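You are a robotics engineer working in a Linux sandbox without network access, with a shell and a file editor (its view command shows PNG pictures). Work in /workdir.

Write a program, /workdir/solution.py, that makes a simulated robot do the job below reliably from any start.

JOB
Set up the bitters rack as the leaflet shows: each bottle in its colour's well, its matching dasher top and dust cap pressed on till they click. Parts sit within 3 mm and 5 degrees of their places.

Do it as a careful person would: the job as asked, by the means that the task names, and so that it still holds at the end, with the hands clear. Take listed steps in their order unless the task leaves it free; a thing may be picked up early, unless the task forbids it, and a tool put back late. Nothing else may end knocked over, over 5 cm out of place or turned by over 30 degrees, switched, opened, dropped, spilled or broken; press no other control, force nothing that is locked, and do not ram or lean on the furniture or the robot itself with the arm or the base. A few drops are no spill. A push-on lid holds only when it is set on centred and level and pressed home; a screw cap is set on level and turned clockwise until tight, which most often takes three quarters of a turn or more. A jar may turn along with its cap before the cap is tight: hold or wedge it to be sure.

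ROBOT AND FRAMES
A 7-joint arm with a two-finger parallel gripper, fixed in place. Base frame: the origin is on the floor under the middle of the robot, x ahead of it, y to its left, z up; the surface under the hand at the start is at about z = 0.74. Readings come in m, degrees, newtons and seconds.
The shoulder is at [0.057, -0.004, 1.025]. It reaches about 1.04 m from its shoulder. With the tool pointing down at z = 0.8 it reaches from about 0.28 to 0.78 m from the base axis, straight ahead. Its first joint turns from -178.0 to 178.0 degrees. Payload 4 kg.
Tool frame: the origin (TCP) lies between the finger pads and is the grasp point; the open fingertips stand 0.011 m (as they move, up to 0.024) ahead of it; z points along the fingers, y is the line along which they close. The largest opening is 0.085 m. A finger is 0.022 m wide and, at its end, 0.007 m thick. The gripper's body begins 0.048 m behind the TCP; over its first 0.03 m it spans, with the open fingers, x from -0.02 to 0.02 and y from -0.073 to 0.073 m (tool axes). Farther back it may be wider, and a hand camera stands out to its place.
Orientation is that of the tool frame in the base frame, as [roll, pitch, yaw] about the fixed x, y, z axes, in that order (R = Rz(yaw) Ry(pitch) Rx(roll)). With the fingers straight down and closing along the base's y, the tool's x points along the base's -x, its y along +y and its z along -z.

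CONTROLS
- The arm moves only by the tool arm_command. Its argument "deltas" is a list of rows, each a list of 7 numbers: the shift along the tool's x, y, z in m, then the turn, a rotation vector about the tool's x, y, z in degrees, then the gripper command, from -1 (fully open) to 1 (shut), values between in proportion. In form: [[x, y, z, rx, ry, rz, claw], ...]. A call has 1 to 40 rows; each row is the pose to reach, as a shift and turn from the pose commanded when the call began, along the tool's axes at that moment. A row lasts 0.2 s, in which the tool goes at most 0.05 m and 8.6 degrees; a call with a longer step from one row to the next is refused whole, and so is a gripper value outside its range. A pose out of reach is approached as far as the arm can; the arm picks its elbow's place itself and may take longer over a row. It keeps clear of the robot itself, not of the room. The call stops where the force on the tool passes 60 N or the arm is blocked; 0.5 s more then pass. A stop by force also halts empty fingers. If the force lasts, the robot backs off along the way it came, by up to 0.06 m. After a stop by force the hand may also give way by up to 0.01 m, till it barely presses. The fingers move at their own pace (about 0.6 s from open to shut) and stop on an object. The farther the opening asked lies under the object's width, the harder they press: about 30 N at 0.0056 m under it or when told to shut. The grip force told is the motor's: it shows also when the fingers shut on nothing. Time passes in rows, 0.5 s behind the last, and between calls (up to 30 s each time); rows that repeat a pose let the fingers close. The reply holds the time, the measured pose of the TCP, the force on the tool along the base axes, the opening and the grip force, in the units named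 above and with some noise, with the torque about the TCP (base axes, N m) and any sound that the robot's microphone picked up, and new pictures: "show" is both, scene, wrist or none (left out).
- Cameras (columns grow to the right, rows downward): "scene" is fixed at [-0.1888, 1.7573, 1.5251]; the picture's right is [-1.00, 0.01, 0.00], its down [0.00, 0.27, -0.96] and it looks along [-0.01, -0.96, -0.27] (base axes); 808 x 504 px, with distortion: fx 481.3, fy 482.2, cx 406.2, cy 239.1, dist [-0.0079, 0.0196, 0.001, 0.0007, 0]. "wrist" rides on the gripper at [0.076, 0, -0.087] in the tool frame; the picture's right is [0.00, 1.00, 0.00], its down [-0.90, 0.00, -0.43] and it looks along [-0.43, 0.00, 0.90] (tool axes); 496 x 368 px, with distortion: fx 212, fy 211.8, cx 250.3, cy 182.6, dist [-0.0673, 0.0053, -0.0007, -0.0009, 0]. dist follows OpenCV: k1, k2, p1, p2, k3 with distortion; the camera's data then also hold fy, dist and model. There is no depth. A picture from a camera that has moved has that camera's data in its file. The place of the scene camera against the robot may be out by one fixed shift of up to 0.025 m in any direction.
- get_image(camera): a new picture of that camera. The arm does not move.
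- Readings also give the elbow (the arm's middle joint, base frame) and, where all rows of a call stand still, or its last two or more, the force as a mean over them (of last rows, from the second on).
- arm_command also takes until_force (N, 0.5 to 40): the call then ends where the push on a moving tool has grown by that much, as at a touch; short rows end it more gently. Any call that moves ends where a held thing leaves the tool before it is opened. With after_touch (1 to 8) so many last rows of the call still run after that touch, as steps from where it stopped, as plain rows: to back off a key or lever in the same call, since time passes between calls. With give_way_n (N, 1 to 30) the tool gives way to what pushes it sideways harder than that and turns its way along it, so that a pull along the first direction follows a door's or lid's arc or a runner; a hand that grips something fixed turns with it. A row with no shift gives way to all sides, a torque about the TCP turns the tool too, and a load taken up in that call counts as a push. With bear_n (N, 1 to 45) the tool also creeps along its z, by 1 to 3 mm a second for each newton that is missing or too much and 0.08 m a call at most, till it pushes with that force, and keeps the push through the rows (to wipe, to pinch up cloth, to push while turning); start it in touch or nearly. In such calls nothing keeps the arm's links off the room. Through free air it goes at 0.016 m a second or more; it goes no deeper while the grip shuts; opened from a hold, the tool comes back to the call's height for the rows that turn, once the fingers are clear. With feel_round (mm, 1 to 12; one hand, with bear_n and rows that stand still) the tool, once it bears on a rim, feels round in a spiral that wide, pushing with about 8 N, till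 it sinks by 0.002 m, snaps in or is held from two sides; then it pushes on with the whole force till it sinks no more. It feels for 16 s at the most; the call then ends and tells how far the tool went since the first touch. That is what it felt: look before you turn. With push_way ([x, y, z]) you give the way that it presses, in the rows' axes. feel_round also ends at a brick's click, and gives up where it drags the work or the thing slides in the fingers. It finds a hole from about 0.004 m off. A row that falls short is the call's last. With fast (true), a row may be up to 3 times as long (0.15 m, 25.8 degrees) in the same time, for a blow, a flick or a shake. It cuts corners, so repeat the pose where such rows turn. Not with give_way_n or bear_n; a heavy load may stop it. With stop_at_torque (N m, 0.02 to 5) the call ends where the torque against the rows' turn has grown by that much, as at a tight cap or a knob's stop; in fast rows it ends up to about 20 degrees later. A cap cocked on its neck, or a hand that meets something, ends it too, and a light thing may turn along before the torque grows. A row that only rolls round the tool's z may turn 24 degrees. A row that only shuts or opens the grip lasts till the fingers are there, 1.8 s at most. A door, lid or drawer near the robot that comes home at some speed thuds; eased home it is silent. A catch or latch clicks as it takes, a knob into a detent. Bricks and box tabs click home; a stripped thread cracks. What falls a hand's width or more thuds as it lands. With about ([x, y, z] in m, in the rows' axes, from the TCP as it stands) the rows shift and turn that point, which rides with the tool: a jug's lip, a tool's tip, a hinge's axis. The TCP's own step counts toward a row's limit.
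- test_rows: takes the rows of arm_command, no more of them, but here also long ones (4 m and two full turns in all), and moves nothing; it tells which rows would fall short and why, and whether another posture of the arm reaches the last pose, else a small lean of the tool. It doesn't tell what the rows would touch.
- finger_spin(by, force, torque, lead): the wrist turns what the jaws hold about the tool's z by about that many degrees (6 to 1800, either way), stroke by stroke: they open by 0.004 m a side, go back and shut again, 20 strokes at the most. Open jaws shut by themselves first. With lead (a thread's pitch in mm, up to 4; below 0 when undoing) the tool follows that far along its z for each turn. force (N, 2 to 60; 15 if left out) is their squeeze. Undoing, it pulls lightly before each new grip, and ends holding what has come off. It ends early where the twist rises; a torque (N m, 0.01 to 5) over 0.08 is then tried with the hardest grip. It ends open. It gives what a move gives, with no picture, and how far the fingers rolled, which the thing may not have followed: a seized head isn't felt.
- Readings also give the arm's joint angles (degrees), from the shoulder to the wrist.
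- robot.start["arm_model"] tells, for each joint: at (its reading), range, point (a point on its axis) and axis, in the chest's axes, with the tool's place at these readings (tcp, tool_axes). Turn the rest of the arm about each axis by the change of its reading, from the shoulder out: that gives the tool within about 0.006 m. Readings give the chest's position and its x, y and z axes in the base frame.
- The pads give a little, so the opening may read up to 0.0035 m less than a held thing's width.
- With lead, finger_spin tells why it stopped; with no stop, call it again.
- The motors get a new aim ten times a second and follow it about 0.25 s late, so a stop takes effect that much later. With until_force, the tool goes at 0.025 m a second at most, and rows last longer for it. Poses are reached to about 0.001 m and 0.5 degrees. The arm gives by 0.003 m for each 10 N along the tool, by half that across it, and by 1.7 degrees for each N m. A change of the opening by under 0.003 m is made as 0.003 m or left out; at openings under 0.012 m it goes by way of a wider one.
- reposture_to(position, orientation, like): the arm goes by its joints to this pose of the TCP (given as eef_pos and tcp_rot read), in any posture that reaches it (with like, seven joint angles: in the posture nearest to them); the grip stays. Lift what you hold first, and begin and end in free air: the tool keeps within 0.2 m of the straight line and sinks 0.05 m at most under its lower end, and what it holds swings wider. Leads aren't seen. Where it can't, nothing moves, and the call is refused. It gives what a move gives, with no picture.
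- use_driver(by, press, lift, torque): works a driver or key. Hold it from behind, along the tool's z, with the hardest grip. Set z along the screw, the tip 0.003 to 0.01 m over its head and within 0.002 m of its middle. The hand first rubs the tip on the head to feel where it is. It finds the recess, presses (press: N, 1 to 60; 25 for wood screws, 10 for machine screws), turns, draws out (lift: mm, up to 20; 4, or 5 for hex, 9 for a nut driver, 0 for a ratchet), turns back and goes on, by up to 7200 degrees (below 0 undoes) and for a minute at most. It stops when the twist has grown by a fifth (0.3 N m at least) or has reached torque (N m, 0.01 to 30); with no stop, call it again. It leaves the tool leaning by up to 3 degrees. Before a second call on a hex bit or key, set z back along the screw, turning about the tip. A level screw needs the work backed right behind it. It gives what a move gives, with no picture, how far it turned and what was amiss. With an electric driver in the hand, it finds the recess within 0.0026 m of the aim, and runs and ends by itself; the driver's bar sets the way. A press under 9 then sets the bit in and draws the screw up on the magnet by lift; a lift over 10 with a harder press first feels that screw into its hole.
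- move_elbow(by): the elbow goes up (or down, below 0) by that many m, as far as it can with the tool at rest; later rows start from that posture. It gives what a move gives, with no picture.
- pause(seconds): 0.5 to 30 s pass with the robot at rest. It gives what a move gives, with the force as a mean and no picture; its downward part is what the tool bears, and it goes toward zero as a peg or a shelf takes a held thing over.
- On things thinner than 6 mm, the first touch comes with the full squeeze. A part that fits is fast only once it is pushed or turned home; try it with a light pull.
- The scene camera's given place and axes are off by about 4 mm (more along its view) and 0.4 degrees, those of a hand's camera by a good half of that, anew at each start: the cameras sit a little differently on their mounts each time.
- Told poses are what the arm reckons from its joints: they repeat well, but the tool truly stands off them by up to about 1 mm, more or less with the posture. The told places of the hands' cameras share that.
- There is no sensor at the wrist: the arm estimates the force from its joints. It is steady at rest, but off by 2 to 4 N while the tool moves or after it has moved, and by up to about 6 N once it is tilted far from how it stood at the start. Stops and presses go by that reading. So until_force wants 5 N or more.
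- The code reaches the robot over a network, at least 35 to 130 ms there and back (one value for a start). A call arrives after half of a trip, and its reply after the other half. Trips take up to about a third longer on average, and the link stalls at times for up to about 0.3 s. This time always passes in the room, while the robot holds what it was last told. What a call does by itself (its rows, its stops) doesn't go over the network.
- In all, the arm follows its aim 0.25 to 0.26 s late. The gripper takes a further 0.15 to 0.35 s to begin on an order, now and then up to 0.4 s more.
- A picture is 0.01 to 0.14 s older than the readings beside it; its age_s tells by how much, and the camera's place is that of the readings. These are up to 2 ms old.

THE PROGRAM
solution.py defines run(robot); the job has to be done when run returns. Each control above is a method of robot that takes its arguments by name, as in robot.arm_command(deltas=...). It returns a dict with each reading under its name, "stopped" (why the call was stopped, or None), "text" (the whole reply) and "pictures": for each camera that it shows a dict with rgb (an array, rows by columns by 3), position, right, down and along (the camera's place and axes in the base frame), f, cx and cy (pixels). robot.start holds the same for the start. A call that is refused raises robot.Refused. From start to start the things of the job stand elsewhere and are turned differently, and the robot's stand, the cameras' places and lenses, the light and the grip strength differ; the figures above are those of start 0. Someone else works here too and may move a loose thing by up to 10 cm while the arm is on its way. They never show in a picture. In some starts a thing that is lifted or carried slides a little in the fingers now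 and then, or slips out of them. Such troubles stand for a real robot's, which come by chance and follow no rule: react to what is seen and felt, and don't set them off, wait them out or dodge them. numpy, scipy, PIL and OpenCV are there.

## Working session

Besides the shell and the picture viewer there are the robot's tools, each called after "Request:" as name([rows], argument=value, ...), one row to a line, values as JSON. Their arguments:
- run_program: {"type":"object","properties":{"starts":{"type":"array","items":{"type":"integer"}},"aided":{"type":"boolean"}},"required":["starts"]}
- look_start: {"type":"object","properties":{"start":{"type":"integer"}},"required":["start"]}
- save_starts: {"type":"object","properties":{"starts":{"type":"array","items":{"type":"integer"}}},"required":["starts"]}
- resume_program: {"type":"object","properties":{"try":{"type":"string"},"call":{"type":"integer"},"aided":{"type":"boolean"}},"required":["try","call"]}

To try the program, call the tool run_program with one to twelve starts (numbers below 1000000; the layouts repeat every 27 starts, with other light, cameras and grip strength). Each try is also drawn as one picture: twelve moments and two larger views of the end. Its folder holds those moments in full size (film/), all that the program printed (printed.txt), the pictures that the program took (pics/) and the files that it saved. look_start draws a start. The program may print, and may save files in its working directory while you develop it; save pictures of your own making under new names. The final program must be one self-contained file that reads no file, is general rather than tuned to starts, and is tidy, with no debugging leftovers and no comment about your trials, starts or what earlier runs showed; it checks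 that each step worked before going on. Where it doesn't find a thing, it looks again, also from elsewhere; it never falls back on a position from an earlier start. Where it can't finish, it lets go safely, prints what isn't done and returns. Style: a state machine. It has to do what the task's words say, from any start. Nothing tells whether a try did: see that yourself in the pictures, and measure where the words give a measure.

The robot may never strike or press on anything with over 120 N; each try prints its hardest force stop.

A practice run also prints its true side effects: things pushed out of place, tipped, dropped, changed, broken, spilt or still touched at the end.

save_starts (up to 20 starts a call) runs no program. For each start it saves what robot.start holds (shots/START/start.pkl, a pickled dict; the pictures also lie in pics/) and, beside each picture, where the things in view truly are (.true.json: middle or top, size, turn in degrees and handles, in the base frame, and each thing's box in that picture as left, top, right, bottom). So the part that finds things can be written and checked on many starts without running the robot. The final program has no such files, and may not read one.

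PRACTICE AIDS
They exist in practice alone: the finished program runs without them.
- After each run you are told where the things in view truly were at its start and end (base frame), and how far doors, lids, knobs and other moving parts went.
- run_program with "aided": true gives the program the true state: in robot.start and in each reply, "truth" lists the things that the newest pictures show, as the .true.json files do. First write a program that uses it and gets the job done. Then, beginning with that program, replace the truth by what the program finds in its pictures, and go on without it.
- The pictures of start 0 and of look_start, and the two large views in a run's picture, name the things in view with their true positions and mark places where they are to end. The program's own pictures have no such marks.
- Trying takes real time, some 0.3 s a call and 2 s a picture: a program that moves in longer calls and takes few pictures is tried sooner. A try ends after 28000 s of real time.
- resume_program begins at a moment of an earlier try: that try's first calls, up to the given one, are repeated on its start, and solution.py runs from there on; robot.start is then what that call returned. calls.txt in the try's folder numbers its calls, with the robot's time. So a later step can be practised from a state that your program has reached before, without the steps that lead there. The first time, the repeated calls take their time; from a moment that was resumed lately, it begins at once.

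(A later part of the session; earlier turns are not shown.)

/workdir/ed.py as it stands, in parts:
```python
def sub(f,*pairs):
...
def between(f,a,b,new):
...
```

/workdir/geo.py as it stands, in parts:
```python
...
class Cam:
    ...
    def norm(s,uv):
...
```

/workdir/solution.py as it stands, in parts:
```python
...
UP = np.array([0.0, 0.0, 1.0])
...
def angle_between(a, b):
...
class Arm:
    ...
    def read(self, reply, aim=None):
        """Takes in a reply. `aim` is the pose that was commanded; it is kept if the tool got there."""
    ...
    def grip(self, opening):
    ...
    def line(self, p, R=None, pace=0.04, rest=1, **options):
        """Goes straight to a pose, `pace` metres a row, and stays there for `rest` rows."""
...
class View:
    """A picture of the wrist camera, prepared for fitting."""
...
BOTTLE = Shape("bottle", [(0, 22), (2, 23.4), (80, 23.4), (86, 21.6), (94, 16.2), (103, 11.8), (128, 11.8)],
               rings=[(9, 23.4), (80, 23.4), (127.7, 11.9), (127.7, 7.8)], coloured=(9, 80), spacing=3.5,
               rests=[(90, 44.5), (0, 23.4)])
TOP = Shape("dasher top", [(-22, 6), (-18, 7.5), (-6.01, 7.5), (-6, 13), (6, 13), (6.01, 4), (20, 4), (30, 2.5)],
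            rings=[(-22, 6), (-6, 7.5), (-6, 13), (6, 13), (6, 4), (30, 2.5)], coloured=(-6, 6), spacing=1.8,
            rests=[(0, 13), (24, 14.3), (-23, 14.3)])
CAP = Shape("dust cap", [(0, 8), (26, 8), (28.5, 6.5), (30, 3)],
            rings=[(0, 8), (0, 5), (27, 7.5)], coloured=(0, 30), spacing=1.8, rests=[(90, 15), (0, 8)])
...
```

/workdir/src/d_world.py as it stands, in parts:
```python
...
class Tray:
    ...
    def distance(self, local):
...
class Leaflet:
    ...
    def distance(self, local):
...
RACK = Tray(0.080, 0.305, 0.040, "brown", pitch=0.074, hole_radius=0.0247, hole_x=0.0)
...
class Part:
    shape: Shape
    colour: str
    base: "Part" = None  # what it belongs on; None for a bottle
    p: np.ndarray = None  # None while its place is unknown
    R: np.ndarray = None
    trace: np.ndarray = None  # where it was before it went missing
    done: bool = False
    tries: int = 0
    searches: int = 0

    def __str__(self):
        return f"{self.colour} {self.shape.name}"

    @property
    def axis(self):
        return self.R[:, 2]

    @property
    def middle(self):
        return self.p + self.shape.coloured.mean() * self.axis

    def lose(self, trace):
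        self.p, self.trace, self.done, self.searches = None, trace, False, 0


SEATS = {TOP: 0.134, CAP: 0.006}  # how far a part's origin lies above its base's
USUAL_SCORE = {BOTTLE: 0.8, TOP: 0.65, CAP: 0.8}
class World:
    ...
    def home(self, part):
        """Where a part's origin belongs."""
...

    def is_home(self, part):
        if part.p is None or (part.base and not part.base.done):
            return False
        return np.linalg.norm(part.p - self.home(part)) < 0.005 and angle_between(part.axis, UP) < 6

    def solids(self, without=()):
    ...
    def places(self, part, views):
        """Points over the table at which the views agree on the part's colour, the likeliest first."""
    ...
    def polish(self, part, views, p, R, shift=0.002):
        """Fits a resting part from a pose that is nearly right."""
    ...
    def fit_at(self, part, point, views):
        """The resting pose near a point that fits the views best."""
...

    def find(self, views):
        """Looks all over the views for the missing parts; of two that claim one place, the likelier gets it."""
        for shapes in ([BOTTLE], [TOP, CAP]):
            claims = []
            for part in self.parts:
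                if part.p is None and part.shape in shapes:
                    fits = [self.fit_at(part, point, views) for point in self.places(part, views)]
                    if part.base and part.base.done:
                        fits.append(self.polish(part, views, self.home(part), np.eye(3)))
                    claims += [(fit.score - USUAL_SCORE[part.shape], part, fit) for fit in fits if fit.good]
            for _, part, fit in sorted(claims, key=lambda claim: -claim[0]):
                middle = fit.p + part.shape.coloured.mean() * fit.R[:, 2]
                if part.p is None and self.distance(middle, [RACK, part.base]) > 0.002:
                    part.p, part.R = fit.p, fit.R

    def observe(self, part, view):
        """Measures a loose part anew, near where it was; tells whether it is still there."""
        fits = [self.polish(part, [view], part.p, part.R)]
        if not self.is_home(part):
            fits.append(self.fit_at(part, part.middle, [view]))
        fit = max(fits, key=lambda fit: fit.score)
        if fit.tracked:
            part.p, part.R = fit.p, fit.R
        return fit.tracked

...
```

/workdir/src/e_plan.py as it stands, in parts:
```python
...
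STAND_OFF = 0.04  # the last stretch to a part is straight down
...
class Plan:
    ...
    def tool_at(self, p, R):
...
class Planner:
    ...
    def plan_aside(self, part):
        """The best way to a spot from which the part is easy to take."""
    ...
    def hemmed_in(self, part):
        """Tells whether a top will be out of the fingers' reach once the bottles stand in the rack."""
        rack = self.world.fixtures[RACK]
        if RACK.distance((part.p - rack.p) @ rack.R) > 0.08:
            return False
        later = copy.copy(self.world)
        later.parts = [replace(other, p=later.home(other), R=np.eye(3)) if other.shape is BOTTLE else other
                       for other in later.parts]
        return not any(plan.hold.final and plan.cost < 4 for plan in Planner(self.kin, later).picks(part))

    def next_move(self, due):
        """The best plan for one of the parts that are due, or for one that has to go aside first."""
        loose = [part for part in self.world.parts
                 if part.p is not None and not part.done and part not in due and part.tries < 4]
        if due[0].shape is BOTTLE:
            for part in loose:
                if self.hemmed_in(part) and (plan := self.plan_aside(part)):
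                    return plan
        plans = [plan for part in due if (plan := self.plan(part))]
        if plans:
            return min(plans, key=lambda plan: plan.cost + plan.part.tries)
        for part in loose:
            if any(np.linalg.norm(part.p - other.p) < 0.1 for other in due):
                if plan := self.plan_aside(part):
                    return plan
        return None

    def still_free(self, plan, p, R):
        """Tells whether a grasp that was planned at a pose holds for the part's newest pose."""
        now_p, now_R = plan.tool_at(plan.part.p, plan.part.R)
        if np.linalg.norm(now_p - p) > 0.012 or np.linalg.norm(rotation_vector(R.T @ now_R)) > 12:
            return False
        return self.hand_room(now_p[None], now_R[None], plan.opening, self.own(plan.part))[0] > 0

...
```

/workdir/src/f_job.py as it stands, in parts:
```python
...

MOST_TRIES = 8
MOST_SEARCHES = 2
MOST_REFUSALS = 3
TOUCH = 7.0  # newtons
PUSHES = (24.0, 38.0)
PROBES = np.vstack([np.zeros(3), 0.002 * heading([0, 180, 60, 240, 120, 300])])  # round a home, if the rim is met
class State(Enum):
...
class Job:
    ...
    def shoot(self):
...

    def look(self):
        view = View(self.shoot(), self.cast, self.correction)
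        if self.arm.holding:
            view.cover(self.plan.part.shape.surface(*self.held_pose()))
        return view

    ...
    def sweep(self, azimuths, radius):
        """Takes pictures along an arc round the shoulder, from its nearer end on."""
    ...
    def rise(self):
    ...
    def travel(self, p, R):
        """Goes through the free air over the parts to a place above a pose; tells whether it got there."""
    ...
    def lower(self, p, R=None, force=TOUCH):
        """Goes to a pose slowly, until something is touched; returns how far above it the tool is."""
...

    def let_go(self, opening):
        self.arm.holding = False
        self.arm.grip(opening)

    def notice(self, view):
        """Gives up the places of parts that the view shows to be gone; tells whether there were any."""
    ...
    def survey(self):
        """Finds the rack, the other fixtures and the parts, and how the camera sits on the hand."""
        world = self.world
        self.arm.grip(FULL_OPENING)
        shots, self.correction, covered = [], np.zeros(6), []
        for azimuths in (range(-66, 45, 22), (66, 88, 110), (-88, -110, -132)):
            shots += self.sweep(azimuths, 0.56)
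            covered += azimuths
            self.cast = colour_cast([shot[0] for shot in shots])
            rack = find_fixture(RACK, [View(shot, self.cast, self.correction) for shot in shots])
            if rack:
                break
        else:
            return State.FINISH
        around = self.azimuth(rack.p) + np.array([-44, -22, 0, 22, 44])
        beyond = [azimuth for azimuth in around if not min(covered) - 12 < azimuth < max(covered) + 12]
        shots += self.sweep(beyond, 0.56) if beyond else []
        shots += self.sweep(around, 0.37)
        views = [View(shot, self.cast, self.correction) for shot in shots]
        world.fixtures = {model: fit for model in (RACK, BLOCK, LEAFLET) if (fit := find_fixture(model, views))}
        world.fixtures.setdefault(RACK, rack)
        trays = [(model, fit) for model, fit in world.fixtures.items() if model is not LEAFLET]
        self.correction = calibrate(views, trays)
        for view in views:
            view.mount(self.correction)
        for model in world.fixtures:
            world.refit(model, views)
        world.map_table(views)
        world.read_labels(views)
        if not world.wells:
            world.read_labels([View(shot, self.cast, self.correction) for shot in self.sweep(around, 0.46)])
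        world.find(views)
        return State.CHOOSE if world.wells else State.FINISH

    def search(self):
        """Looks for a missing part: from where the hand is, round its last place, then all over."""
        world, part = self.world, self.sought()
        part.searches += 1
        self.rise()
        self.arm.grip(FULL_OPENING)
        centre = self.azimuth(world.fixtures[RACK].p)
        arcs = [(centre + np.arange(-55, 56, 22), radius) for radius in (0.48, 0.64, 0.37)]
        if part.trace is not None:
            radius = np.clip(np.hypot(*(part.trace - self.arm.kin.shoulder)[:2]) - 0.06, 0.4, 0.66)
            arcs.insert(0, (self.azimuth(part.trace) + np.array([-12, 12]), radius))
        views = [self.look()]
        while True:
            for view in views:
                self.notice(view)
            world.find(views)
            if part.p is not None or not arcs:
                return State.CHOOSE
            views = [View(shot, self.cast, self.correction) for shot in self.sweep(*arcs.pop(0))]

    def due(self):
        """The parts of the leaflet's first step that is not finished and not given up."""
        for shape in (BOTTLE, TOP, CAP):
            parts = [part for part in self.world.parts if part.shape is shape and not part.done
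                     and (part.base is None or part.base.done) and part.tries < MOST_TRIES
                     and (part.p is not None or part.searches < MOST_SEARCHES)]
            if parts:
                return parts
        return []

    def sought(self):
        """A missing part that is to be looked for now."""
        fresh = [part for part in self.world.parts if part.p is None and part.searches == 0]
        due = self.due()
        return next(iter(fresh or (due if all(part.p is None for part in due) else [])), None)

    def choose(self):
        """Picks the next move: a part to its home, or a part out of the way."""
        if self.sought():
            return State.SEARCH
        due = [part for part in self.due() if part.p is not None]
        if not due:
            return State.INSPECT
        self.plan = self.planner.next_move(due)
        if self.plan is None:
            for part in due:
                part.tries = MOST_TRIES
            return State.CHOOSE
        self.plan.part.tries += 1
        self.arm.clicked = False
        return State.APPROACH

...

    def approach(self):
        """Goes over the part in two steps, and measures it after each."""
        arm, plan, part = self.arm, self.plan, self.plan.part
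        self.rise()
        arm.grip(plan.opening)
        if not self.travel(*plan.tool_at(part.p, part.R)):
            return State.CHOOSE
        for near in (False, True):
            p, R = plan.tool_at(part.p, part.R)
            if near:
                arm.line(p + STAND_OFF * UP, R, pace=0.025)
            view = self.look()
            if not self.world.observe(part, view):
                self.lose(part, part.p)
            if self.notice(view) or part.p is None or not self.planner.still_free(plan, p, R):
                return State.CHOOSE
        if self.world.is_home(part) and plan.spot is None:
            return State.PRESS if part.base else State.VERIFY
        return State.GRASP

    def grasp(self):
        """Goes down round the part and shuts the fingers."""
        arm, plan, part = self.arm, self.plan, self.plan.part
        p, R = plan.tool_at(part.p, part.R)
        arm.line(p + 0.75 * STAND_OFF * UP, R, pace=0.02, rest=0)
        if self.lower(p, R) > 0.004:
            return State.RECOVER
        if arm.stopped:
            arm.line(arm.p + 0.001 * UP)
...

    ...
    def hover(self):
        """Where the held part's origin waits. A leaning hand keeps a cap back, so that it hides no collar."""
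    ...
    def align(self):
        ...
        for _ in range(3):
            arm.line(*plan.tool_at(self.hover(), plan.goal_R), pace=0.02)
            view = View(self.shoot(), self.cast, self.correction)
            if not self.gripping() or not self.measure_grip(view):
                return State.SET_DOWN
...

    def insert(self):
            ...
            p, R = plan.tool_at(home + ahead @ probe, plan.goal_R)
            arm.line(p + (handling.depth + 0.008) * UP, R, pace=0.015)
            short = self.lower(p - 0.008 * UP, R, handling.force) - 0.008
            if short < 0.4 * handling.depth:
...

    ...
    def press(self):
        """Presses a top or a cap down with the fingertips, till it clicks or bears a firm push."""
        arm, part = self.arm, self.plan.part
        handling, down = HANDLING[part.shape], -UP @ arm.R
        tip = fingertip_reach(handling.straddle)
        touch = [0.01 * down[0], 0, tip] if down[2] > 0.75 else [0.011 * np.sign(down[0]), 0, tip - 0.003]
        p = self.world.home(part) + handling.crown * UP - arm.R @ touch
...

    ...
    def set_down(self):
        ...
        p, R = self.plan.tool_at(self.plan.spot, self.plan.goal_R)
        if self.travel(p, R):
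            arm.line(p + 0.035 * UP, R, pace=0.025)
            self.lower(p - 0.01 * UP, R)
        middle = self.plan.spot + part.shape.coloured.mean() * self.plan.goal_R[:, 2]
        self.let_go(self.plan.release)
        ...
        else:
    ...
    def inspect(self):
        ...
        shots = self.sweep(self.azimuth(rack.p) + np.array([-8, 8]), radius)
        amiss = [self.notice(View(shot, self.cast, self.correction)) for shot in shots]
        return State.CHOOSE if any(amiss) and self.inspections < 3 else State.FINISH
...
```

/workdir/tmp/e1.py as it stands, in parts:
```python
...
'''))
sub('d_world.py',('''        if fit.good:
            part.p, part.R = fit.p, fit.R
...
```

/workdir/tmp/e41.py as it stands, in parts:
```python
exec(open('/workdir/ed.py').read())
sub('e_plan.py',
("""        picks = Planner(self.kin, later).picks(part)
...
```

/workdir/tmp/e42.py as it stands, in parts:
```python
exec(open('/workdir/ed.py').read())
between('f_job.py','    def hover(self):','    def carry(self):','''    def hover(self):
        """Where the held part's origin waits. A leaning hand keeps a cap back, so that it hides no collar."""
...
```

```bash
cd /workdir; cat > tmp/e43.py <<'EOF'
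exec(open('/workdir/ed.py').read())
sub('d_world.py',
("""    tries: int = 0
    searches: int = 0
""","""    setbacks: int = 0
    searches: int = 0
"""),
("""        self.p, self.trace, self.done, self.searches = None, trace, False, 0
""","""        self.p, self.trace, self.done, self.searches = None, trace, False, 0
        self.setbacks += 1
"""),
("""    def is_home(self, part):
        if part.p is None or (part.base and not part.base.done):
            return False
        return np.linalg.norm(part.p - self.home(part)) < 0.005 and angle_between(part.axis, UP) < 6
""",'''    def has_home(self, part):
        return part.base.done if part.base else bool(self.wells)

    def is_home(self, part):
        if part.p is None or not self.has_home(part):
            return False
        return np.linalg.norm(part.p - self.home(part)) < 0.005 and angle_between(part.axis, UP) < 6

    def is_blocked(self, part):
        """Tells whether something else is in the way down to a part's home."""
        column = self.home(part) + np.arange(0, 0.1, 0.01)[:, None] * UP
        return self.distance(column, [RACK, part, part.base]).min() < part.shape.girth + 0.002
'''))
between('d_world.py','    def find(self, views):','    def observe(self','''    def candidates(self, part, views):
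        """The poses at which the views may show a missing part, its home among them."""
        fits = [self.fit_at(part, point, views) for point in self.places(part, views)]
        if self.has_home(part):
            fit = self.polish(part, views, self.home(part), np.eye(3))
            if np.linalg.norm(fit.p - self.home(part)) < 0.0035 and fit.edges > 0.45:
                fits.append(fit)
        return [fit for fit in fits if fit.good]

    def find(self, views, sure=False):
        """Looks all over the views for the missing parts; of two that claim one place, the likelier gets it."""
        for shapes in ([BOTTLE], [TOP, CAP]):
            claims = [(fit.score - USUAL_SCORE[part.shape], part, fit)
                      for part in self.parts if part.p is None and part.shape in shapes
                      for fit in self.candidates(part, views)
                      if not sure or fit.score > 0.85 * USUAL_SCORE[part.shape]]
            for _, part, fit in sorted(claims, key=lambda claim: -claim[0]):
                middle = fit.p + part.shape.coloured.mean() * fit.R[:, 2]
                if part.p is None and self.distance(middle, [RACK, part.base]) > 0.002:
                    part.p, part.R = fit.p, fit.R

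''')
between('e_plan.py','    def next_move(self, due):','    def still_free(self','''    def next_move(self, due):
        """The best plan for one of the parts that are due, or for one that has to go aside first."""
        world = self.world
        loose = [part for part in world.parts if part.p is not None and not part.done and part.setbacks < 4]
        if due[0].shape is BOTTLE:
            for part in loose:
                if part.shape is not BOTTLE and self.hemmed_in(part) and (plan := self.plan_aside(part)):
                    return plan
        plans = [plan for part in due if not world.is_blocked(part) and (plan := self.plan(part))]
        if plans:
            return min(plans, key=lambda plan: plan.cost + plan.part.setbacks)
        for part in loose:
            needed = [p for other in due if other is not part for p in (other.p, world.home(other))]
            if any(np.linalg.norm(part.middle - p) < 0.1 for p in needed) and (plan := self.plan_aside(part)):
                return plan
        return None

''')
sub('e_plan.py',("whether a top will be out of","whether a part will be out of"))
sub('f_job.py',
("MOST_TRIES = 8\n","MOST_SETBACKS = 8\n"),
("TOUCH = 7.0  # newtons\n","TOUCH, BUMP = 7.0, 15.0  # newtons\n"),
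("""    def let_go(self, opening):
""",'''    def descend(self, p, R):
        """Goes down through what should be free air; tells whether it was."""
        self.lower(p, R, BUMP)
        return not self.arm.stopped

    def let_go(self, opening):
'''),
("""        views = [self.look()]
        while True:
            for view in views:
                self.notice(view)
            world.find(views)
            if part.p is not None or not arcs:
                return State.CHOOSE
            views = [View(shot, self.cast, self.correction) for shot in self.sweep(*arcs.pop(0))]
""","""        seen = []
        for arc in [None] + arcs:
            views = [self.view(shot) for shot in self.sweep(*arc)] if arc else [self.look()]
            for view in views:
                self.notice(view)
            world.find(views, sure=True)
            if part.p is not None:
                return State.CHOOSE
            seen += views
        world.find(seen)
        return State.CHOOSE
"""),
("""                     and (part.base is None or part.base.done) and part.tries < MOST_TRIES
""","""                     and self.world.has_home(part) and part.setbacks < MOST_SETBACKS
"""),
("""        fresh = [part for part in self.world.parts if part.p is None and part.searches == 0]
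""","""        fresh = [part for part in self.world.parts
                 if part.p is None and part.searches == 0 and part.setbacks < MOST_SETBACKS]
"""),
("""            for part in due:
                part.tries = MOST_TRIES
            return State.CHOOSE
        self.plan.part.tries += 1
""","""            for part in due:
                part.setbacks += 2
                self.lose(part, part.p)
            return State.CHOOSE
"""),
("""    def look(self):
        view = View(self.shoot(), self.cast, self.correction)
""","""    def view(self, shot):
        return View(shot, self.cast, self.correction)

    def look(self):
        view = self.view(self.shoot())
"""),
("[View(shot, self.cast, self.correction) for shot in shots])\n            if rack","[self.view(shot) for shot in shots])\n            if rack"),
("views = [View(shot, self.cast, self.correction) for shot in shots]","views = [self.view(shot) for shot in shots]"),
("[View(shot, self.cast, self.correction) for shot in self.sweep(around, 0.46)]","[self.view(shot) for shot in self.sweep(around, 0.46)]"),
("self.notice(View(shot, self.cast, self.correction))","self.notice(self.view(shot))"),
("""            arm.line(*plan.tool_at(self.hover(), plan.goal_R), pace=0.02)
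            view = View(self.shoot(), self.cast, self.correction)
""","""            if not self.descend(*plan.tool_at(self.hover(), plan.goal_R)):
                return State.SET_DOWN
            view = self.view(self.shoot())
"""),
("""        arm.line(p + 0.75 * STAND_OFF * UP, R, pace=0.02, rest=0)
""","""        arm.line(p + STAND_OFF * UP, R, pace=0.02, rest=0)
"""),
("""            arm.line(p + (handling.depth + 0.008) * UP, R, pace=0.015)
""","""            if not self.descend(p + (handling.depth + 0.008) * UP, R):
                break
"""),
("""        if self.travel(p, R):
            arm.line(p + 0.035 * UP, R, pace=0.025)
            self.lower(p - 0.01 * UP, R)
""","""        if self.travel(p, R) and self.descend(p + 0.02 * UP, R):
            self.lower(p - 0.01 * UP, R)
"""),
("""        arm, part = self.arm, self.plan.part
        if self.plan.spot is None:
""","""        arm, part = self.arm, self.plan.part
        part.setbacks += 1
        if self.plan.spot is None:
"""))
between('f_job.py','    def approach(self):','    def grasp(self):','''    def approach(self):
        """Goes over the part in two steps, and measures it after each."""
        arm, plan, part = self.arm, self.plan, self.plan.part
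        self.rise()
        arm.grip(plan.opening)
        for move, gap in ((self.travel, 0.0), (self.descend, STAND_OFF)):
            p, R = plan.tool_at(part.p, part.R)
            arrived = move(p + gap * UP, R)
            view = self.look()
            if arrived and not self.world.observe(part, view):
                self.lose(part, part.p)
            if self.notice(view) or part.p is None:
                return State.CHOOSE
            if not arrived or not self.planner.still_free(plan, p, R):
                part.setbacks += 1
                return State.CHOOSE
        if self.world.is_home(part) and plan.spot is None:
            return State.PRESS if part.base else State.VERIFY
        return State.GRASP

''')
EOF
python3 -c "exec(open('tmp/e43.py').read())"; grep -n "tries" src/*.py; cat src/*.py devlog.py stress.py > solution.py; python3 -m pyflakes solution.py 2>&1 | head
```

```text
src/f_job.py:383:        """Lowers the part into its home until it rests; where it lands on the rim, tries close by."""
python3.13: No module named pyflakes
```

Request:
run_program(starts=[22,1,12,5,7,10,16,25], aided=true)

```text
start 22: the program ran to its end; ended at 1552 s after 756 calls; force stops 0; side effects: bitters yellow was dropped, not set down; bitters green was dropped, not set down; bitters purple was dropped, not set down; picture: runs/024_start22/film.png
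truly, at the start (base frame, m): bitters bottle middle [0.508, -0.015, 0.804], turned 1.0 degrees; bitters bottle middle [0.886, 0.05, 0.804], turned -110.0 degrees; bitters bottle middle [0.59, 0.18, 0.804], turned -93.0 degrees; bitters bottle middle [0.389, 0.116, 0.804], turned 157.0 degrees; dasher top middle [0.573, -0.218, 0.756], turned -160.0 degrees; dust cap middle [0.62, -0.403, 0.777], turned -72.0 degrees; dasher top middle [0.421, -0.273, 0.753], turned -136.0 degrees; dasher top middle [0.516, -0.315, 0.753], turned 125.0 degrees; dust cap middle [0.605, -0.358, 0.777], turned -72.0 degrees
truly, at the end (base frame, m): bitters bottle middle [0.681, 0.02, 0.814], turned 1.0 degrees; bitters bottle middle [0.577, -0.069, 0.763], turned -62.0 degrees; bitters bottle middle [0.68, -0.128, 0.814], turned -14.0 degrees; bitters bottle middle [0.68, -0.201, 0.814], turned -180.0 degrees; dasher top middle [0.681, 0.02, 0.888], turned -82.0 degrees; dasher top middle [0.506, -0.442, 0.753], turned -99.0 degrees; dust cap middle [0.634, -0.449, 0.777], turned -72.0 degrees; dasher top middle [0.68, -0.128, 0.888], turned -163.0 degrees; dasher top middle [0.68, -0.201, 0.888], turned -170.0 degrees; dust cap middle [0.68, -0.201, 0.905], turned -138.0 degrees
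Not done: yellow dust cap, green bottle, green dasher top, green dust cap, orange dust cap
cpu 324 DROP@38; CARRY>RECOVER@39; lose yellow bottle in RECOVER; CHOOSE>SEARCH@41; DROP@121; thud@122; CARRY>RECOVER@122; lose purple bottle in RECOVER; CHOOSE>SEARCH@124; APPROACH>VERIFY@138; APPROACH>CHOOSE@144; DROP@154; thud@155; CARRY>RECOVER@155; lose green bottle in RECOVER; CHOOSE>SEARCH@157; ALIGN>CARRY@172; aside green bottle; APPROACH>CHOOSE@190; APPROACH>CHOOSE@197; aside green bottle; APPROACH>CHOOSE@204; APPROACH>CHOOSE@210; aside green bottle; APPROACH>CHOOSE@217; APPROACH>CHOOSE@223; aside green bottle; DROP@254; thud@255; CARRY>RECOVER@255; lose orange dasher top in RECOVER; CHOOSE>SEARCH@257; DROP@322; thud@323; CARRY>RECOVER@323; lose purple dasher top in RECOVER; CHOOSE>SEARCH@325; DROP@364; thud@365; CARRY>RECOVER@365; lose purple dust cap in RECOVER; CHOOSE>SEARCH@367; DROP@379; thud@380; CARRY>RECOVER@380; lose orange dust cap in RECOVER; CHOOSE>SEARCH@382; DROP@395; thud@396; CARRY>RECOVER@396; lose yellow dust cap in RECOVER; CHOOSE>SEARCH@398; INSERT>SET_DOWN@455; INSERT>SET_DOWN@498; INSERT>SET_DOWN@541; INSERT>SET_DOWN@584; APPROACH>CHOOSE@596; lose orange dust c

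start 1: the program ran to its end; ended at 1418 s after 683 calls; force stops 0; side effects: none; picture: runs/024_start1/film.png
truly, at the start (base frame, m): bitters bottle middle [0.527, 0.008, 0.804], turned -28.0 degrees; bitters bottle middle [0.701, 0.055, 0.804], turned -19.0 degrees; bitters bottle middle [0.812, 0.276, 0.804], turned 21.0 degrees; bitters bottle middle [0.539, 0.24, 0.804], turned 127.0 degrees; dasher top middle [0.435, -0.028, 0.756], turned 137.0 degrees; dust cap middle [0.572, -0.263, 0.777], turned -86.0 degrees; dasher top middle [0.437, -0.296, 0.753], turned -140.0 degrees; dust cap middle [0.575, -0.311, 0.777], turned -86.0 degrees; dasher top middle [0.513, -0.439, 0.753], turned -4.0 degrees; dust cap middle [0.578, -0.359, 0.777], turned -86.0 degrees; dasher top middle [0.54, -0.134, 0.753], turned -96.0 degrees; dust cap middle [0.569, -0.215, 0.777], turned -86.0 degrees; drying block middle [0.604, -0.285, 0.756], turned -86.0 degrees; leaflet middle [0.829, -0.331, 0.873], turned -77.0 degrees
truly, at the end (base frame, m): bitters bottle middle [0.63, 0.122, 0.814], turned -24.0 degrees; bitters bottle middle [0.631, 0.047, 0.814], turned -19.0 degrees; bitters bottle middle [0.63, -0.027, 0.814], turned -34.0 degrees; bitters bottle middle [0.63, -0.102, 0.814], turned 69.0 degrees; dasher top middle [0.63, 0.122, 0.888], turned -179.0 degrees; dust cap middle [0.63, 0.122, 0.905], turned -77.0 degrees; dasher top middle [0.631, 0.047, 0.888], turned 151.0 degrees; dust cap middle [0.631, 0.047, 0.905], turned -87.0 degrees; dasher top middle [0.63, -0.027, 0.888], turned 41.0 degrees; dust cap middle [0.63, -0.027, 0.905], turned -87.0 degrees; dasher top middle [0.63, -0.102, 0.888], turned -99.0 degrees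; dust cap middle [0.585, -0.212, 0.77], turned -77.0 degrees
Not done: purple dust cap
cpu 247 APPROACH>CHOOSE@107; DROP@117; thud@118; CARRY>RECOVER@118; lose yellow dasher top in RECOVER; CHOOSE>SEARCH@120; DROP@160; thud@161; CARRY>RECOVER@161; lose purple dasher top in RECOVER; CHOOSE>SEARCH@163; APPROACH>CHOOSE@221; DROP@257; thud@258; CARRY>RECOVER@258; lose purple dust cap in RECOVER; CHOOSE>SEARCH@260; DROP@319; thud@320; CARRY>RECOVER@320; lose orange dust cap in RECOVER; CHOOSE>SEARCH@322; INSERT>SET_DOWN@403; INSERT>SET_DOWN@447; INSERT>SET_DOWN@491; INSERT>SET_DOWN@535; INSERT>SET_DOWN@579; INSERT>SET_DOWN@623; INSERT>SET_DOWN@667

start 12: the program ran to its end; ended at 961 s after 467 calls; force stops 0; side effects: none; picture: runs/024_start12/film.png
truly, at the start (base frame, m): bitters bottle middle [0.539, -0.022, 0.804], turned 177.0 degrees; bitters bottle middle [0.546, 0.313, 0.804], turned -98.0 degrees; bitters bottle middle [0.848, 0.195, 0.804], turned 41.0 degrees; bitters bottle middle [0.557, 0.085, 0.804], turned -19.0 degrees; dasher top middle [0.704, -0.329, 0.756], turned -93.0 degrees; dust cap middle [0.566, -0.312, 0.777], turned -89.0 degrees; dasher top middle [0.414, -0.375, 0.753], turned -65.0 degrees; dust cap middle [0.566, -0.36, 0.777], turned -89.0 degrees; dasher top middle [0.72, -0.228, 0.755], turned -68.0 degrees; dust cap middle [0.567, -0.408, 0.777], turned -89.0 degrees; dasher top middle [0.403, -0.115, 0.753], turned 12.0 degrees; dust cap middle [0.565, -0.264, 0.777], turned -89.0 degrees
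truly, at the end (base frame, m): bitters bottle middle [0.68, 0.071, 0.814], turned 180.0 degrees; bitters bottle middle [0.68, -0.004, 0.814], turned -165.0 degrees; bitters bottle middle [0.68, -0.078, 0.814], turned 46.0 degrees; bitters bottle middle [0.68, -0.151, 0.814], turned -18.0 degrees; dasher top middle [0.68, 0.071, 0.888], turned 177.0 degrees; dust cap middle [0.68, 0.071, 0.905], turned -73.0 degrees; dasher top middle [0.68, -0.004, 0.888], turned -165.0 degrees; dust cap middle [0.68, -0.004, 0.905], turned -89.0 degrees; dasher top middle [0.68, -0.078, 0.888], turned 128.0 degrees; dust cap middle [0.68, -0.078, 0.905], turned -97.0 degrees; dasher top middle [0.68, -0.151, 0.888], turned -115.0 degrees; dust cap middle [0.68, -0.151, 0.905], turned -89.0 degrees
The rack is set up.
cpu 245 DROP@36; thud@37; CARRY>RECOVER@37; lose green bottle in RECOVER; CHOOSE>SEARCH@39; DROP@77; thud@78; CARRY>RECOVER@78; lose orange bottle in RECOVER; CHOOSE>SEARCH@80; APPROACH>CHOOSE@106; CARRY>RECOVER@135; lose yellow bottle in RECOVER; CHOOSE>SEARCH@137; APPROACH>CHOOSE@149; GRASP>RECOVER@180; lose orange bottle in RECOVER; CHOOSE>SEARCH@182; APPROACH>VERIFY@190; DROP@203; thud@204; CARRY>RECOVER@204; lose orange dasher top in RECOVER; CHOOSE>SEARCH@206; lose yellow dasher top in SEARCH; DROP@247; CARRY>RECOVER@248; lose purple dasher top in RECOVER; CHOOSE>SEARCH@250; APPROACH>PRESS@258; refused@278; refused@279; aside yellow dasher top; DROP@326; thud@327; CARRY>RECOVER@327; lose yellow dasher top in RECOVER; CHOOSE>SEARCH@329; DROP@393; CARRY>RECOVER@394; lose yellow dust cap in RECOVER; CHOOSE>SEARCH@396; APPROACH>PRESS@451

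start 5: the program ran to its end; ended at 736 s after 335 calls; force stops 0; side effects: bitters purple was dropped, not set down; bitters green was dropped, not set down; bitters yellow was dropped, not set down; picture: runs/024_start5/film.png
truly, at the start (base frame, m): bitters bottle middle [0.859, 0.202, 0.804], turned 48.0 degrees; bitters bottle middle [0.68, 0.409, 0.804], turned 48.0 degrees; bitters bottle middle [0.536, 0.09, 0.804], turned -55.0 degrees; bitters bottle middle [0.549, 0.168, 0.804], turned 85.0 degrees; dasher top middle [0.743, -0.181, 0.756], turned 168.0 degrees; dust cap middle [0.59, -0.276, 0.777], turned -90.0 degrees; dasher top middle [0.508, -0.152, 0.753], turned 95.0 degrees; dust cap middle [0.59, -0.324, 0.777], turned -90.0 degrees; dasher top middle [0.495, -0.23, 0.753], turned -126.0 degrees; dust cap middle [0.59, -0.228, 0.777], turned -90.0 degrees
truly, at the end (base frame, m): bitters bottle middle [0.859, 0.202, 0.804], turned 48.0 degrees; bitters bottle middle [0.68, 0.048, 0.814], turned 27.0 degrees; bitters bottle middle [0.68, -0.027, 0.814], turned -46.0 degrees; bitters bottle middle [0.588, 0.085, 0.764], turned 7.0 degrees; dasher top middle [0.743, -0.181, 0.756], turned 168.0 degrees; dust cap middle [0.59, -0.276, 0.777], turned -90.0 degrees; dust cap middle [0.59, -0.324, 0.777], turned -90.0 degrees; dasher top middle [0.681, -0.027, 0.888], turned -146.0 degrees; dust cap middle [0.681, -0.027, 0.905], turned -75.0 degrees; dasher top middle [0.495, -0.23, 0.753], turned -126.0 degrees; dust cap middle [0.59, -0.228, 0.777], turned -90.0 degrees
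Not done: purple bottle, purple dasher top, purple dust cap, green dasher top, green dust cap, orange bottle, orange dasher top, orange dust cap
cpu 250 DROP@36; thud@37; CARRY>RECOVER@37; lose purple bottle in RECOVER; CHOOSE>SEARCH@39; DROP@51; thud@52; CARRY>RECOVER@52; lose yellow bottle in RECOVER; CHOOSE>SEARCH@54; DROP@116; thud@117; CARRY>RECOVER@117; lose green bottle in RECOVER; CHOOSE>SEARCH@119; GRASP>RECOVER@130; lose yellow bottle in RECOVER; CHOOSE>SEARCH@132; APPROACH>VERIFY@140; lose orange bottle in APPROACH; APPROACH>CHOOSE@172; CHOOSE>SEARCH@172; APPROACH>CHOOSE@180; APPROACH>CHOOSE@187; APPROACH>CHOOSE@193; APPROACH>CHOOSE@200; APPROACH>CHOOSE@206; APPROACH>CHOOSE@213; APPROACH>CHOOSE@219; lose orange bottle in CHOOSE; CHOOSE>CHOOSE@219; CHOOSE>SEARCH@219; lose orange bottle in CHOOSE; CHOOSE>CHOOSE@228; CHOOSE>SEARCH@228; lose orange bottle in CHOOSE; CHOOSE>CHOOSE@229; DROP@241; CARRY>RECOVER@242; lose green dasher top in RECOVER; CHOOSE>SEARCH@244; DROP@259; CARRY>RECOVER@260; lose yellow dasher top in RECOVER; CHOOSE>SEARCH@262; APPROACH>PRESS@271; lose green dasher top in CHOOSE; CHOOSE>CHOOSE@278; CHOOSE>SEARCH@278; lose green dasher top in CHOOSE; CHOOSE>CHOOSE@281; CHOOSE>SEARCH@281; lose green dasher top

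start 7: the program ran to its end; ended at 714 s after 354 calls; force stops 0; side effects: bitters purple dasher on the floor; picture: runs/024_start7/film.png
truly, at the start (base frame, m): bitters bottle middle [0.581, 0.084, 0.804], turned -101.0 degrees; bitters bottle middle [0.583, 0.195, 0.804], turned -167.0 degrees; bitters bottle middle [0.401, -0.152, 0.804], turned -18.0 degrees; bitters bottle middle [0.379, -0.057, 0.804], turned 163.0 degrees; dasher top middle [0.745, -0.077, 0.756], turned -95.0 degrees; dust cap middle [0.576, -0.463, 0.777], turned -101.0 degrees; dasher top middle [0.509, -0.333, 0.753], turned 20.0 degrees; dust cap middle [0.567, -0.51, 0.777], turned -101.0 degrees; dasher top middle [0.652, -0.351, 0.753], turned 44.0 degrees; dust cap middle [0.558, -0.557, 0.777], turned -101.0 degrees; dasher top middle [0.346, -0.539, 0.753], turned -171.0 degrees; dust cap middle [0.585, -0.415, 0.777], turned -101.0 degrees
truly, at the end (base frame, m): bitters bottle middle [0.63, -0.028, 0.814], turned -151.0 degrees; bitters bottle middle [0.631, -0.103, 0.814], turned -165.0 degrees; bitters bottle middle [0.563, -0.095, 0.763], turned -11.0 degrees; bitters bottle middle [0.629, -0.251, 0.814], turned -3.0 degrees; dasher top middle [0.63, -0.028, 0.888], turned -85.0 degrees; dust cap middle [0.63, -0.028, 0.905], turned -110.0 degrees; dasher top middle [0.631, -0.103, 0.888], turned -165.0 degrees; dust cap middle [0.631, -0.103, 0.905], turned -40.0 degrees; dasher top middle [0.652, -0.351, 0.753], turned 44.0 degrees; dust cap middle [0.558, -0.557, 0.777], turned -101.0 degrees; dasher top middle [-0.448, -0.495, 0.013], turned 101.0 degrees; dust cap middle [0.585, -0.415, 0.777], turned -101.0 degrees; drying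 block middle [0.601, -0.492, 0.756], turned -101.0 degrees
Not done: purple dasher top, purple dust cap, yellow bottle, yellow dasher top, yellow dust cap
cpu 197 DROP@36; thud@37; CARRY>RECOVER@37; lose orange bottle in RECOVER; CHOOSE>SEARCH@39; DROP@69; thud@70; CARRY>RECOVER@70; lose yellow bottle in RECOVER; CHOOSE>SEARCH@72; lose purple bottle in SEARCH; lose yellow bottle in CHOOSE; CHOOSE>CHOOSE@116; CHOOSE>SEARCH@116; lose yellow bottle in CHOOSE; CHOOSE>CHOOSE@126; CHOOSE>SEARCH@126; lose yellow bottle in CHOOSE; CHOOSE>CHOOSE@127; DROP@137; thud@138; CARRY>RECOVER@138; thud@139; lose purple dasher top in RECOVER; CHOOSE>SEARCH@140; CHOOSE>SEARCH@240; DROP@305; CARRY>RECOVER@306; lose orange dust cap in RECOVER; CHOOSE>SEARCH@308; APPROACH>PRESS@340

start 10: the program ran to its end; ended at 1069 s after 492 calls; force stops 0; side effects: none; picture: runs/024_start10/film.png
truly, at the start (base frame, m): bitters bottle middle [0.854, -0.046, 0.804], turned 28.0 degrees; bitters bottle middle [0.567, 0.063, 0.804], turned 24.0 degrees; bitters bottle middle [0.842, 0.345, 0.804], turned 37.0 degrees; bitters bottle middle [0.703, 0.248, 0.804], turned 128.0 degrees; dasher top middle [0.662, -0.347, 0.756], turned -79.0 degrees; dust cap middle [0.52, -0.335, 0.777], turned -91.0 degrees; dust cap middle [0.519, -0.383, 0.777], turned -91.0 degrees; dasher top middle [0.569, -0.068, 0.753], turned -167.0 degrees; dust cap middle [0.517, -0.431, 0.777], turned -91.0 degrees; dasher top middle [0.556, -0.152, 0.753], turned -93.0 degrees; dust cap middle [0.521, -0.287, 0.777], turned -91.0 degrees
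truly, at the end (base frame, m): bitters bottle middle [0.68, 0.02, 0.814], turned 58.0 degrees; bitters bottle middle [0.68, -0.053, 0.814], turned 24.0 degrees; bitters bottle middle [0.68, -0.126, 0.814], turned -26.0 degrees; bitters bottle middle [0.68, -0.202, 0.814], turned 53.0 degrees; dasher top middle [0.68, 0.02, 0.888], turned -103.0 degrees; dust cap middle [0.68, 0.02, 0.905], turned -10.0 degrees; dasher top middle [0.68, -0.053, 0.888], turned 145.0 degrees; dust cap middle [0.68, -0.053, 0.905], turned -80.0 degrees; dasher top middle [0.68, -0.126, 0.888], turned -172.0 degrees; dust cap middle [0.68, -0.126, 0.905], turned -98.0 degrees; dasher top middle [0.68, -0.202, 0.888], turned 94.0 degrees; dust cap middle [0.68, -0.202, 0.905], turned -98.0 degrees; drying block middle [0.549, -0.359, 0.756], turned -91.0 degrees; leaflet middle [0.857, -0.378, 0.873], turned -88.0 degrees
The rack is set up.
cpu 250 DROP@97; CARRY>RECOVER@98; lose yellow bottle in RECOVER; CHOOSE>SEARCH@100; DROP@169; thud@170; CARRY>RECOVER@170; lose purple dasher top in RECOVER; CHOOSE>SEARCH@172; refused@206; refused@233; DROP@234; thud@235; CARRY>RECOVER@235; lose yellow dasher top in RECOVER; CHOOSE>SEARCH@237; refused@256; aside green dasher top; DROP@354; thud@355; CARRY>RECOVER@355; lose green dust cap in RECOVER; CHOOSE>SEARCH@357; DROP@368; thud@369; CARRY>RECOVER@369; lose orange dust cap in RECOVER; CHOOSE>SEARCH@371; DROP@383; thud@384; CARRY>RECOVER@384; lose purple dust cap in RECOVER; CHOOSE>SEARCH@386; APPROACH>CHOOSE@440; APPROACH>CHOOSE@444; APPROACH>CHOOSE@448; APPROACH>CHOOSE@452; APPROACH>CHOOSE@456

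start 16: the program ran to its end; ended at 1117 s after 517 calls; force stops 1, the hardest at 72 N; side effects: bitters yellow was dropped, not set down; bitters green was dropped, not set down; bitters orange was dropped, not set down; picture: runs/024_start16/film.png
truly, at the start (base frame, m): bitters bottle middle [0.49, 0.077, 0.804], turned 158.0 degrees; bitters bottle middle [0.431, 0.348, 0.804], turned 127.0 degrees; bitters bottle middle [0.631, 0.195, 0.804], turned -12.0 degrees; bitters bottle middle [0.712, 0.275, 0.804], turned 141.0 degrees; dasher top middle [0.505, -0.148, 0.756], turned -55.0 degrees; dust cap middle [0.558, -0.344, 0.777], turned -92.0 degrees; dasher top middle [0.426, -0.237, 0.753], turned -146.0 degrees; dust cap middle [0.556, -0.392, 0.777], turned -92.0 degrees; dasher top middle [0.691, -0.401, 0.753], turned 121.0 degrees; dust cap middle [0.554, -0.44, 0.777], turned -92.0 degrees; dasher top middle [0.405, -0.375, 0.753], turned -178.0 degrees; dust cap middle [0.56, -0.296, 0.777], turned -92.0 degrees; drying block middle [0.587, -0.369, 0.756], turned -92.0 degrees
truly, at the end (base frame, m): bitters bottle middle [0.629, 0.02, 0.814], turned 112.0 degrees; bitters bottle middle [0.63, -0.053, 0.814], turned 45.0 degrees; bitters bottle middle [0.63, -0.127, 0.814], turned -75.0 degrees; bitters bottle middle [0.63, -0.201, 0.814], turned 66.0 degrees; dasher top middle [0.629, 0.02, 0.888], turned 136.0 degrees; dust cap middle [0.629, 0.02, 0.905], turned -89.0 degrees; dasher top middle [0.63, -0.053, 0.888], turned 23.0 degrees; dust cap middle [0.63, -0.053, 0.905], turned -80.0 degrees; dasher top middle [0.63, -0.127, 0.888], turned -163.0 degrees; dust cap middle [0.631, -0.127, 0.906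], turned -97.0 degrees; dasher top middle [0.63, -0.201, 0.888], turned 14.0 degrees; dust cap middle [0.63, -0.201, 0.905], turned -92.0 degrees; drying block middle [0.586, -0.369, 0.756], turned -92.0 degrees
The rack is set up.
cpu 275 DROP@36; thud@37; CARRY>RECOVER@37; lose orange bottle in RECOVER; CHOOSE>SEARCH@39; DROP@52; CARRY>RECOVER@53; lose yellow bottle in RECOVER; CHOOSE>SEARCH@55; DROP@118; thud@119; CARRY>RECOVER@119; lose green bottle in RECOVER; CHOOSE>SEARCH@121; DROP@139; CARRY>RECOVER@140; lose purple bottle in RECOVER; CHOOSE>SEARCH@142; APPROACH>VERIFY@157; APPROACH>CHOOSE@163; ALIGN>CARRY@195; DROP@240; thud@241; CARRY>RECOVER@241; lose orange dasher top in RECOVER; CHOOSE>SEARCH@243; DROP@255; thud@256; CARRY>RECOVER@256; lose purple dasher top in RECOVER; CHOOSE>SEARCH@258; DROP@270; thud@271; CARRY>RECOVER@271; lose green dasher top in RECOVER; CHOOSE>SEARCH@273; STOP e tool passed its limit at 72 N (th@383; DROP@415; thud@416; CARRY>RECOVER@416; lose yellow dust cap in RECOVER; CHOOSE>SEARCH@418; DROP@429; thud@430; CARRY>RECOVER@430; lose green dust cap in RECOVER; CHOOSE>SEARCH@432; DROP@444; CARRY>RECOVER@445; lose orange dust cap in RECOVER; CHOOSE>SEARCH@447; APPROACH>PRESS@455

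start 25: the program ran to its end; ended at 962 s after 397 calls; force stops 0; side effects: none; picture: runs/024_start25/film.png
truly, at the start (base frame, m): bitters bottle middle [0.661, 0.269, 0.804], turned 171.0 degrees; bitters bottle middle [0.439, 0.099, 0.804], turned -120.0 degrees; bitters bottle middle [0.733, 0.449, 0.804], turned -171.0 degrees; bitters bottle middle [0.584, 0.069, 0.804], turned -86.0 degrees; dasher top middle [0.778, -0.091, 0.755], turned -149.0 degrees; dust cap middle [0.584, -0.317, 0.777], turned -89.0 degrees; dasher top middle [0.554, -0.175, 0.753], turned 151.0 degrees; dust cap middle [0.585, -0.365, 0.777], turned -89.0 degrees; dasher top middle [0.704, -0.452, 0.753], turned 83.0 degrees; dust cap middle [0.585, -0.413, 0.777], turned -89.0 degrees; dasher top middle [0.707, -0.217, 0.753], turned 52.0 degrees; dust cap middle [0.584, -0.269, 0.777], turned -89.0 degrees; drying block middle [0.615, -0.34, 0.756], turned -89.0 degrees
truly, at the end (base frame, m): bitters bottle middle [0.677, 0.347, 0.764], turned 168.0 degrees; bitters bottle middle [0.68, -0.003, 0.814], turned -119.0 degrees; bitters bottle middle [0.68, -0.077, 0.814], turned 158.0 degrees; bitters bottle middle [0.679, -0.151, 0.814], turned -152.0 degrees; dasher top middle [0.778, -0.091, 0.755], turned -149.0 degrees; dust cap middle [0.584, -0.316, 0.777], turned -89.0 degrees; dasher top middle [0.68, -0.003, 0.888], turned 122.0 degrees; dust cap middle [0.68, -0.003, 0.905], turned -90.0 degrees; dasher top middle [0.375, -0.268, 0.753], turned 119.0 degrees; dust cap middle [0.585, -0.412, 0.777], turned -89.0 degrees; dasher top middle [0.679, -0.151, 0.888], turned 5.0 degrees; dust cap middle [0.679, -0.151, 0.905], turned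 -91.0 degrees; drying block middle [0.614, -0.34, 0.756], turned -89.0 degrees
Not done: yellow dasher top, yellow dust cap, orange bottle, orange dasher top, orange dust cap
cpu 262 aside purple dasher top; DROP@38; thud@39; CARRY>RECOVER@39; lose purple dasher top in RECOVER; CHOOSE>SEARCH@41; DROP@53; CARRY>RECOVER@54; lose orange bottle in RECOVER; CHOOSE>SEARCH@56; DROP@72; thud@73; CARRY>RECOVER@73; lose purple bottle in RECOVER; CHOOSE>SEARCH@75; APPROACH>CHOOSE@123; APPROACH>CHOOSE@128; APPROACH>CHOOSE@134; APPROACH>CHOOSE@141; APPROACH>CHOOSE@146; APPROACH>CHOOSE@152; APPROACH>CHOOSE@157; APPROACH>CHOOSE@163; aside yellow dasher top; DROP@174; CARRY>RECOVER@175; lose yellow dasher top in RECOVER; CHOOSE>SEARCH@177; aside yellow dasher top; lose purple bottle in CHOOSE; CHOOSE>CHOOSE@199; CHOOSE>SEARCH@199; DROP@237; CARRY>RECOVER@238; lose green dasher top in RECOVER; CHOOSE>SEARCH@240; APPROACH>PRESS@249; lose yellow dasher top in APPROACH; APPROACH>CHOOSE@289; CHOOSE>SEARCH@289; APPROACH>CHOOSE@297; aside yellow dasher top; APPROACH>CHOOSE@304; aside yellow dasher top; APPROACH>CHOOSE@312; aside yellow dasher top; APPROACH>CHOOSE@317; aside yellow dasher top; APPROACH>CHOOSE@323; DROP@334; thud@335; CARRY>RECOVER@335; lose purple dust cap in RECOVER; C
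```

```bash
cd /workdir; cat > ev.sh <<'EOF'
# ev.sh run from to pattern
awk "/#$2 /,/#$3 /" runs/$1/log.txt | grep "^[A-Z]\|plan\|LOSE\|^   $4 [\[N]\|shot\|observe\|STOP" | grep -v "^CHOOSE\|^RECOVER\|changed by\|changed b" | sed 's/^ *//; s/, /,/g; s/ dasher top//; s/ dust cap//; s/ bottle//; s/observe/obs/; s/spot None//' | cut -c1-90 | tr '\n' '|' | cut -c1-${5:-2500}; echo
EOF
sh ev.sh 024_start25 53 165 "orange bottle"; sh ev.sh 024_start22 155 225 "green bottle"
```

```text
LOSE orange [0.661,0.269,0.908]|SEARCH |shot 16|orange [0.665,0.285,0.763] [0.19,0.98,0.0]|plan purple cost 0.3 beta 0 w 0.0236 open 0.048 |APPROACH purple|shot 17|obs True d[0.2,-0.1,0.0] a0.0 err[1.2,0.3,0.0] tilt 0.0/0|shot 18|obs True d[-1.0,-0.0,0.0] a0.0 err[0.2,0.3,0.0] tilt 0.0/0|GRASP purple|CARRY purple|LOSE purple [0.678,-0.149,1.044]|SEARCH |shot 19|orange [0.665,0.285,0.763] [0.19,0.98,0.0]|plan green cost 0.4 beta 0 w 0.0236 open 0.048 |APPROACH green|shot 20|obs True d[-0.5,-1.5,0.0] a0.0 err[-0.2,-0.1,0.0] tilt 0.0/0|shot 21|obs True d[0.4,0.1,0.0] a0.0 err[0.2,-0.0,0.0] tilt 0.0/0|GRASP green|CARRY green|ALIGN green|shot 22|INSERT green|RELEASE green|VERIFY green|shot 23|plan yellow cost 1.3 beta 30 w 0.0236 open 0.048 |APPROACH yellow|shot 24|obs True d[-1.6,-1.6,0.0] a0.0 err[-1.1,-0.1,0.0] tilt 0.0/0|shot 25|obs True d[0.1,-0.5,0.0] a0.0 err[-1.1,-0.6,0.0] tilt 0.0/0|GRASP yellow|CARRY yellow|ALIGN yellow|shot 26|INSERT yellow|RELEASE yellow|VERIFY yellow|shot 27|plan orange cost 4.3 beta 90 w 0.0468 open 0.071 |APPROACH orange|shot 28|obs True d[-2.1,0.4,0.0] a0.8 err[-0.6,1.5,-0.6] tilt 90.0/90|shot 29|obs True d[18.3,84.5,0.0] a179.7 err[-8.6,-39.3,-0.6] tilt 90.0/90|plan orange cost 2.7 beta 60 w 0.0468 open 0.071 |APPROACH orange|shot 30|obs True d[-17.6,-86.1,0.0] a179.8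 err[0.2,-0.2,-0.6] tilt 90.0/90|plan purple cost 6.2 beta -50 w 0.0236 open 0.029 |APPROACH purple|shot 31|obs True d[-0.7,-1.7,0.0] a0.8 err[-0.0,-0.4,-0.6] tilt 90.0/90|plan orange cost 4.3 beta 90 w 0.0468 open 0.071 |APPROACH orange|shot 32|obs True d[-0.6,2.0,0.0] a0.1 err[-0.6,1.9,-0.6] tilt 90.0/90|shot 33|obs True d[18.2,83.8,0.0] a179.6 err[-8.8,-39.5,-0.6] tilt 90.0/90|plan orange cost 2.7 beta 60 w 0.0468 open 0.071 |APPROACH orange|shot 34|obs True d[-17.7,-86.0,0.0] a179.8 err[0.2,-0.3,-0.6] tilt 90.0/90|plan orange cost 4.3 beta 90 w 0.0468 open 0.071 |APPROACH orange|shot 35|obs True d[-0.6,1.7,0.0] a0.1 err[-0.6,1.4,-0.6] tilt 90.0/90|shot 36|obs True d[18.1,82.7,0.0] a180.0 err[-8.6,-41.2,-0.6] tilt 90.0/90|plan orange cost 2.7 beta 60 w 0.0468 open 0.071 |APPROACH orange|shot 37|obs True d[-16.8,-84.6,0.0] a179.9 err[0.6,-0.4,-0.6] tilt 90.0/90|plan orange cost 4.3 beta 90 w 0.0468 open 0.071 |APPROACH orange|shot 38|obs True d[-1.4,2.2,0.0] a0.1 err[-0.6,1.7,-0.6] tilt 90.0/90|shot 39|obs True d[18.4,84.2,0.0] a179.8 err[-8.7,-39.3,-0.6] tilt 90.0/90|plan yellow cost 4.4 beta 90 w 0.026 open 0.034 spot [0.36,-0.36,0.753]|APPROACH yellow|

LOSE green [0.854,0.047,1.034]|SEARCH |shot 49|green [0.868,0.042,0.763] [0.7,-0.72,0.0]|plan yellow cost 0.0 beta 0 w 0.0236 open 0.048 |APPROACH yellow|shot 50|obs True d[0.7,0.1,0.0] a0.0 err[-6.2,-1.1,-13.0] tilt 0.0/13|shot 51|obs True d[-0.3,0.4,0.0] a0.0 err[-6.5,-0.7,-13.0] tilt 0.0/13|GRASP yellow|CARRY yellow|ALIGN yellow|shot 52|CARRY yellow|ALIGN yellow|shot 53|INSERT yellow|RELEASE yellow|VERIFY yellow|shot 54|plan green cost 8.7 beta 120 w 0.0468 open 0.071 spot [0.52,-0.1,0.763]|APPROACH green|shot 55|obs True d[-0.9,-0.3,0.0] a0.6 err[0.7,-0.2,-0.6] tilt 90.0/90|shot 56|obs True d[59.7,-61.7,0.0] a178.7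 err[-28.7,30.0,-0.6] tilt 90.0/90|plan green cost 1.6 beta -20 w 0.0236 open 0.048 |APPROACH green|shot 57|obs True d[-58.4,62.4,0.0] a180.0 err[1.0,-0.6,-0.6] tilt 90.0/90|plan green cost 9.3 beta 120 w 0.0468 open 0.071 spot [0.52,-0.1,0.763]|APPROACH green|shot 58|obs True d[-1.2,-0.5,0.0] a1.2 err[0.8,-0.1,-0.6] tilt 90.0/90|shot 59|obs True d[59.5,-62.1,0.0] a178.6 err[-28.6,29.9,-0.6] tilt 90.0/90|plan green cost 1.6 beta -20 w 0.0236 open 0.048 |APPROACH green|shot 60|obs True d[-58.3,62.1,0.0] a179.6 err[1.2,-0.9,-0.6] tilt 90.0/90|plan green cost 9.3 beta 120 w 0.0468 open 0.071 spot [0.52,-0.1,0.763]|APPROACH green|shot 61|obs True d[-0.9,0.2,0.0] a0.7 err[0.8,-0.2,-0.6] tilt 90.0/90|shot 62|obs True d[59.3,-62.4,0.0] a178.9 err[-28.5,29.8,-0.6] tilt 90.0/90|plan green cost 1.6 beta -20 w 0.0236 open 0.048 |APPROACH green|shot 63|obs True d[-58.4,62.6,0.0] a179.8 err[1.0,-0.7,-0.6] tilt 90.0/90|plan green cost 9.3 beta 120 w 0.0468 open 0.071 spot [0.52,-0.1,0.763]|APPROACH green|
```

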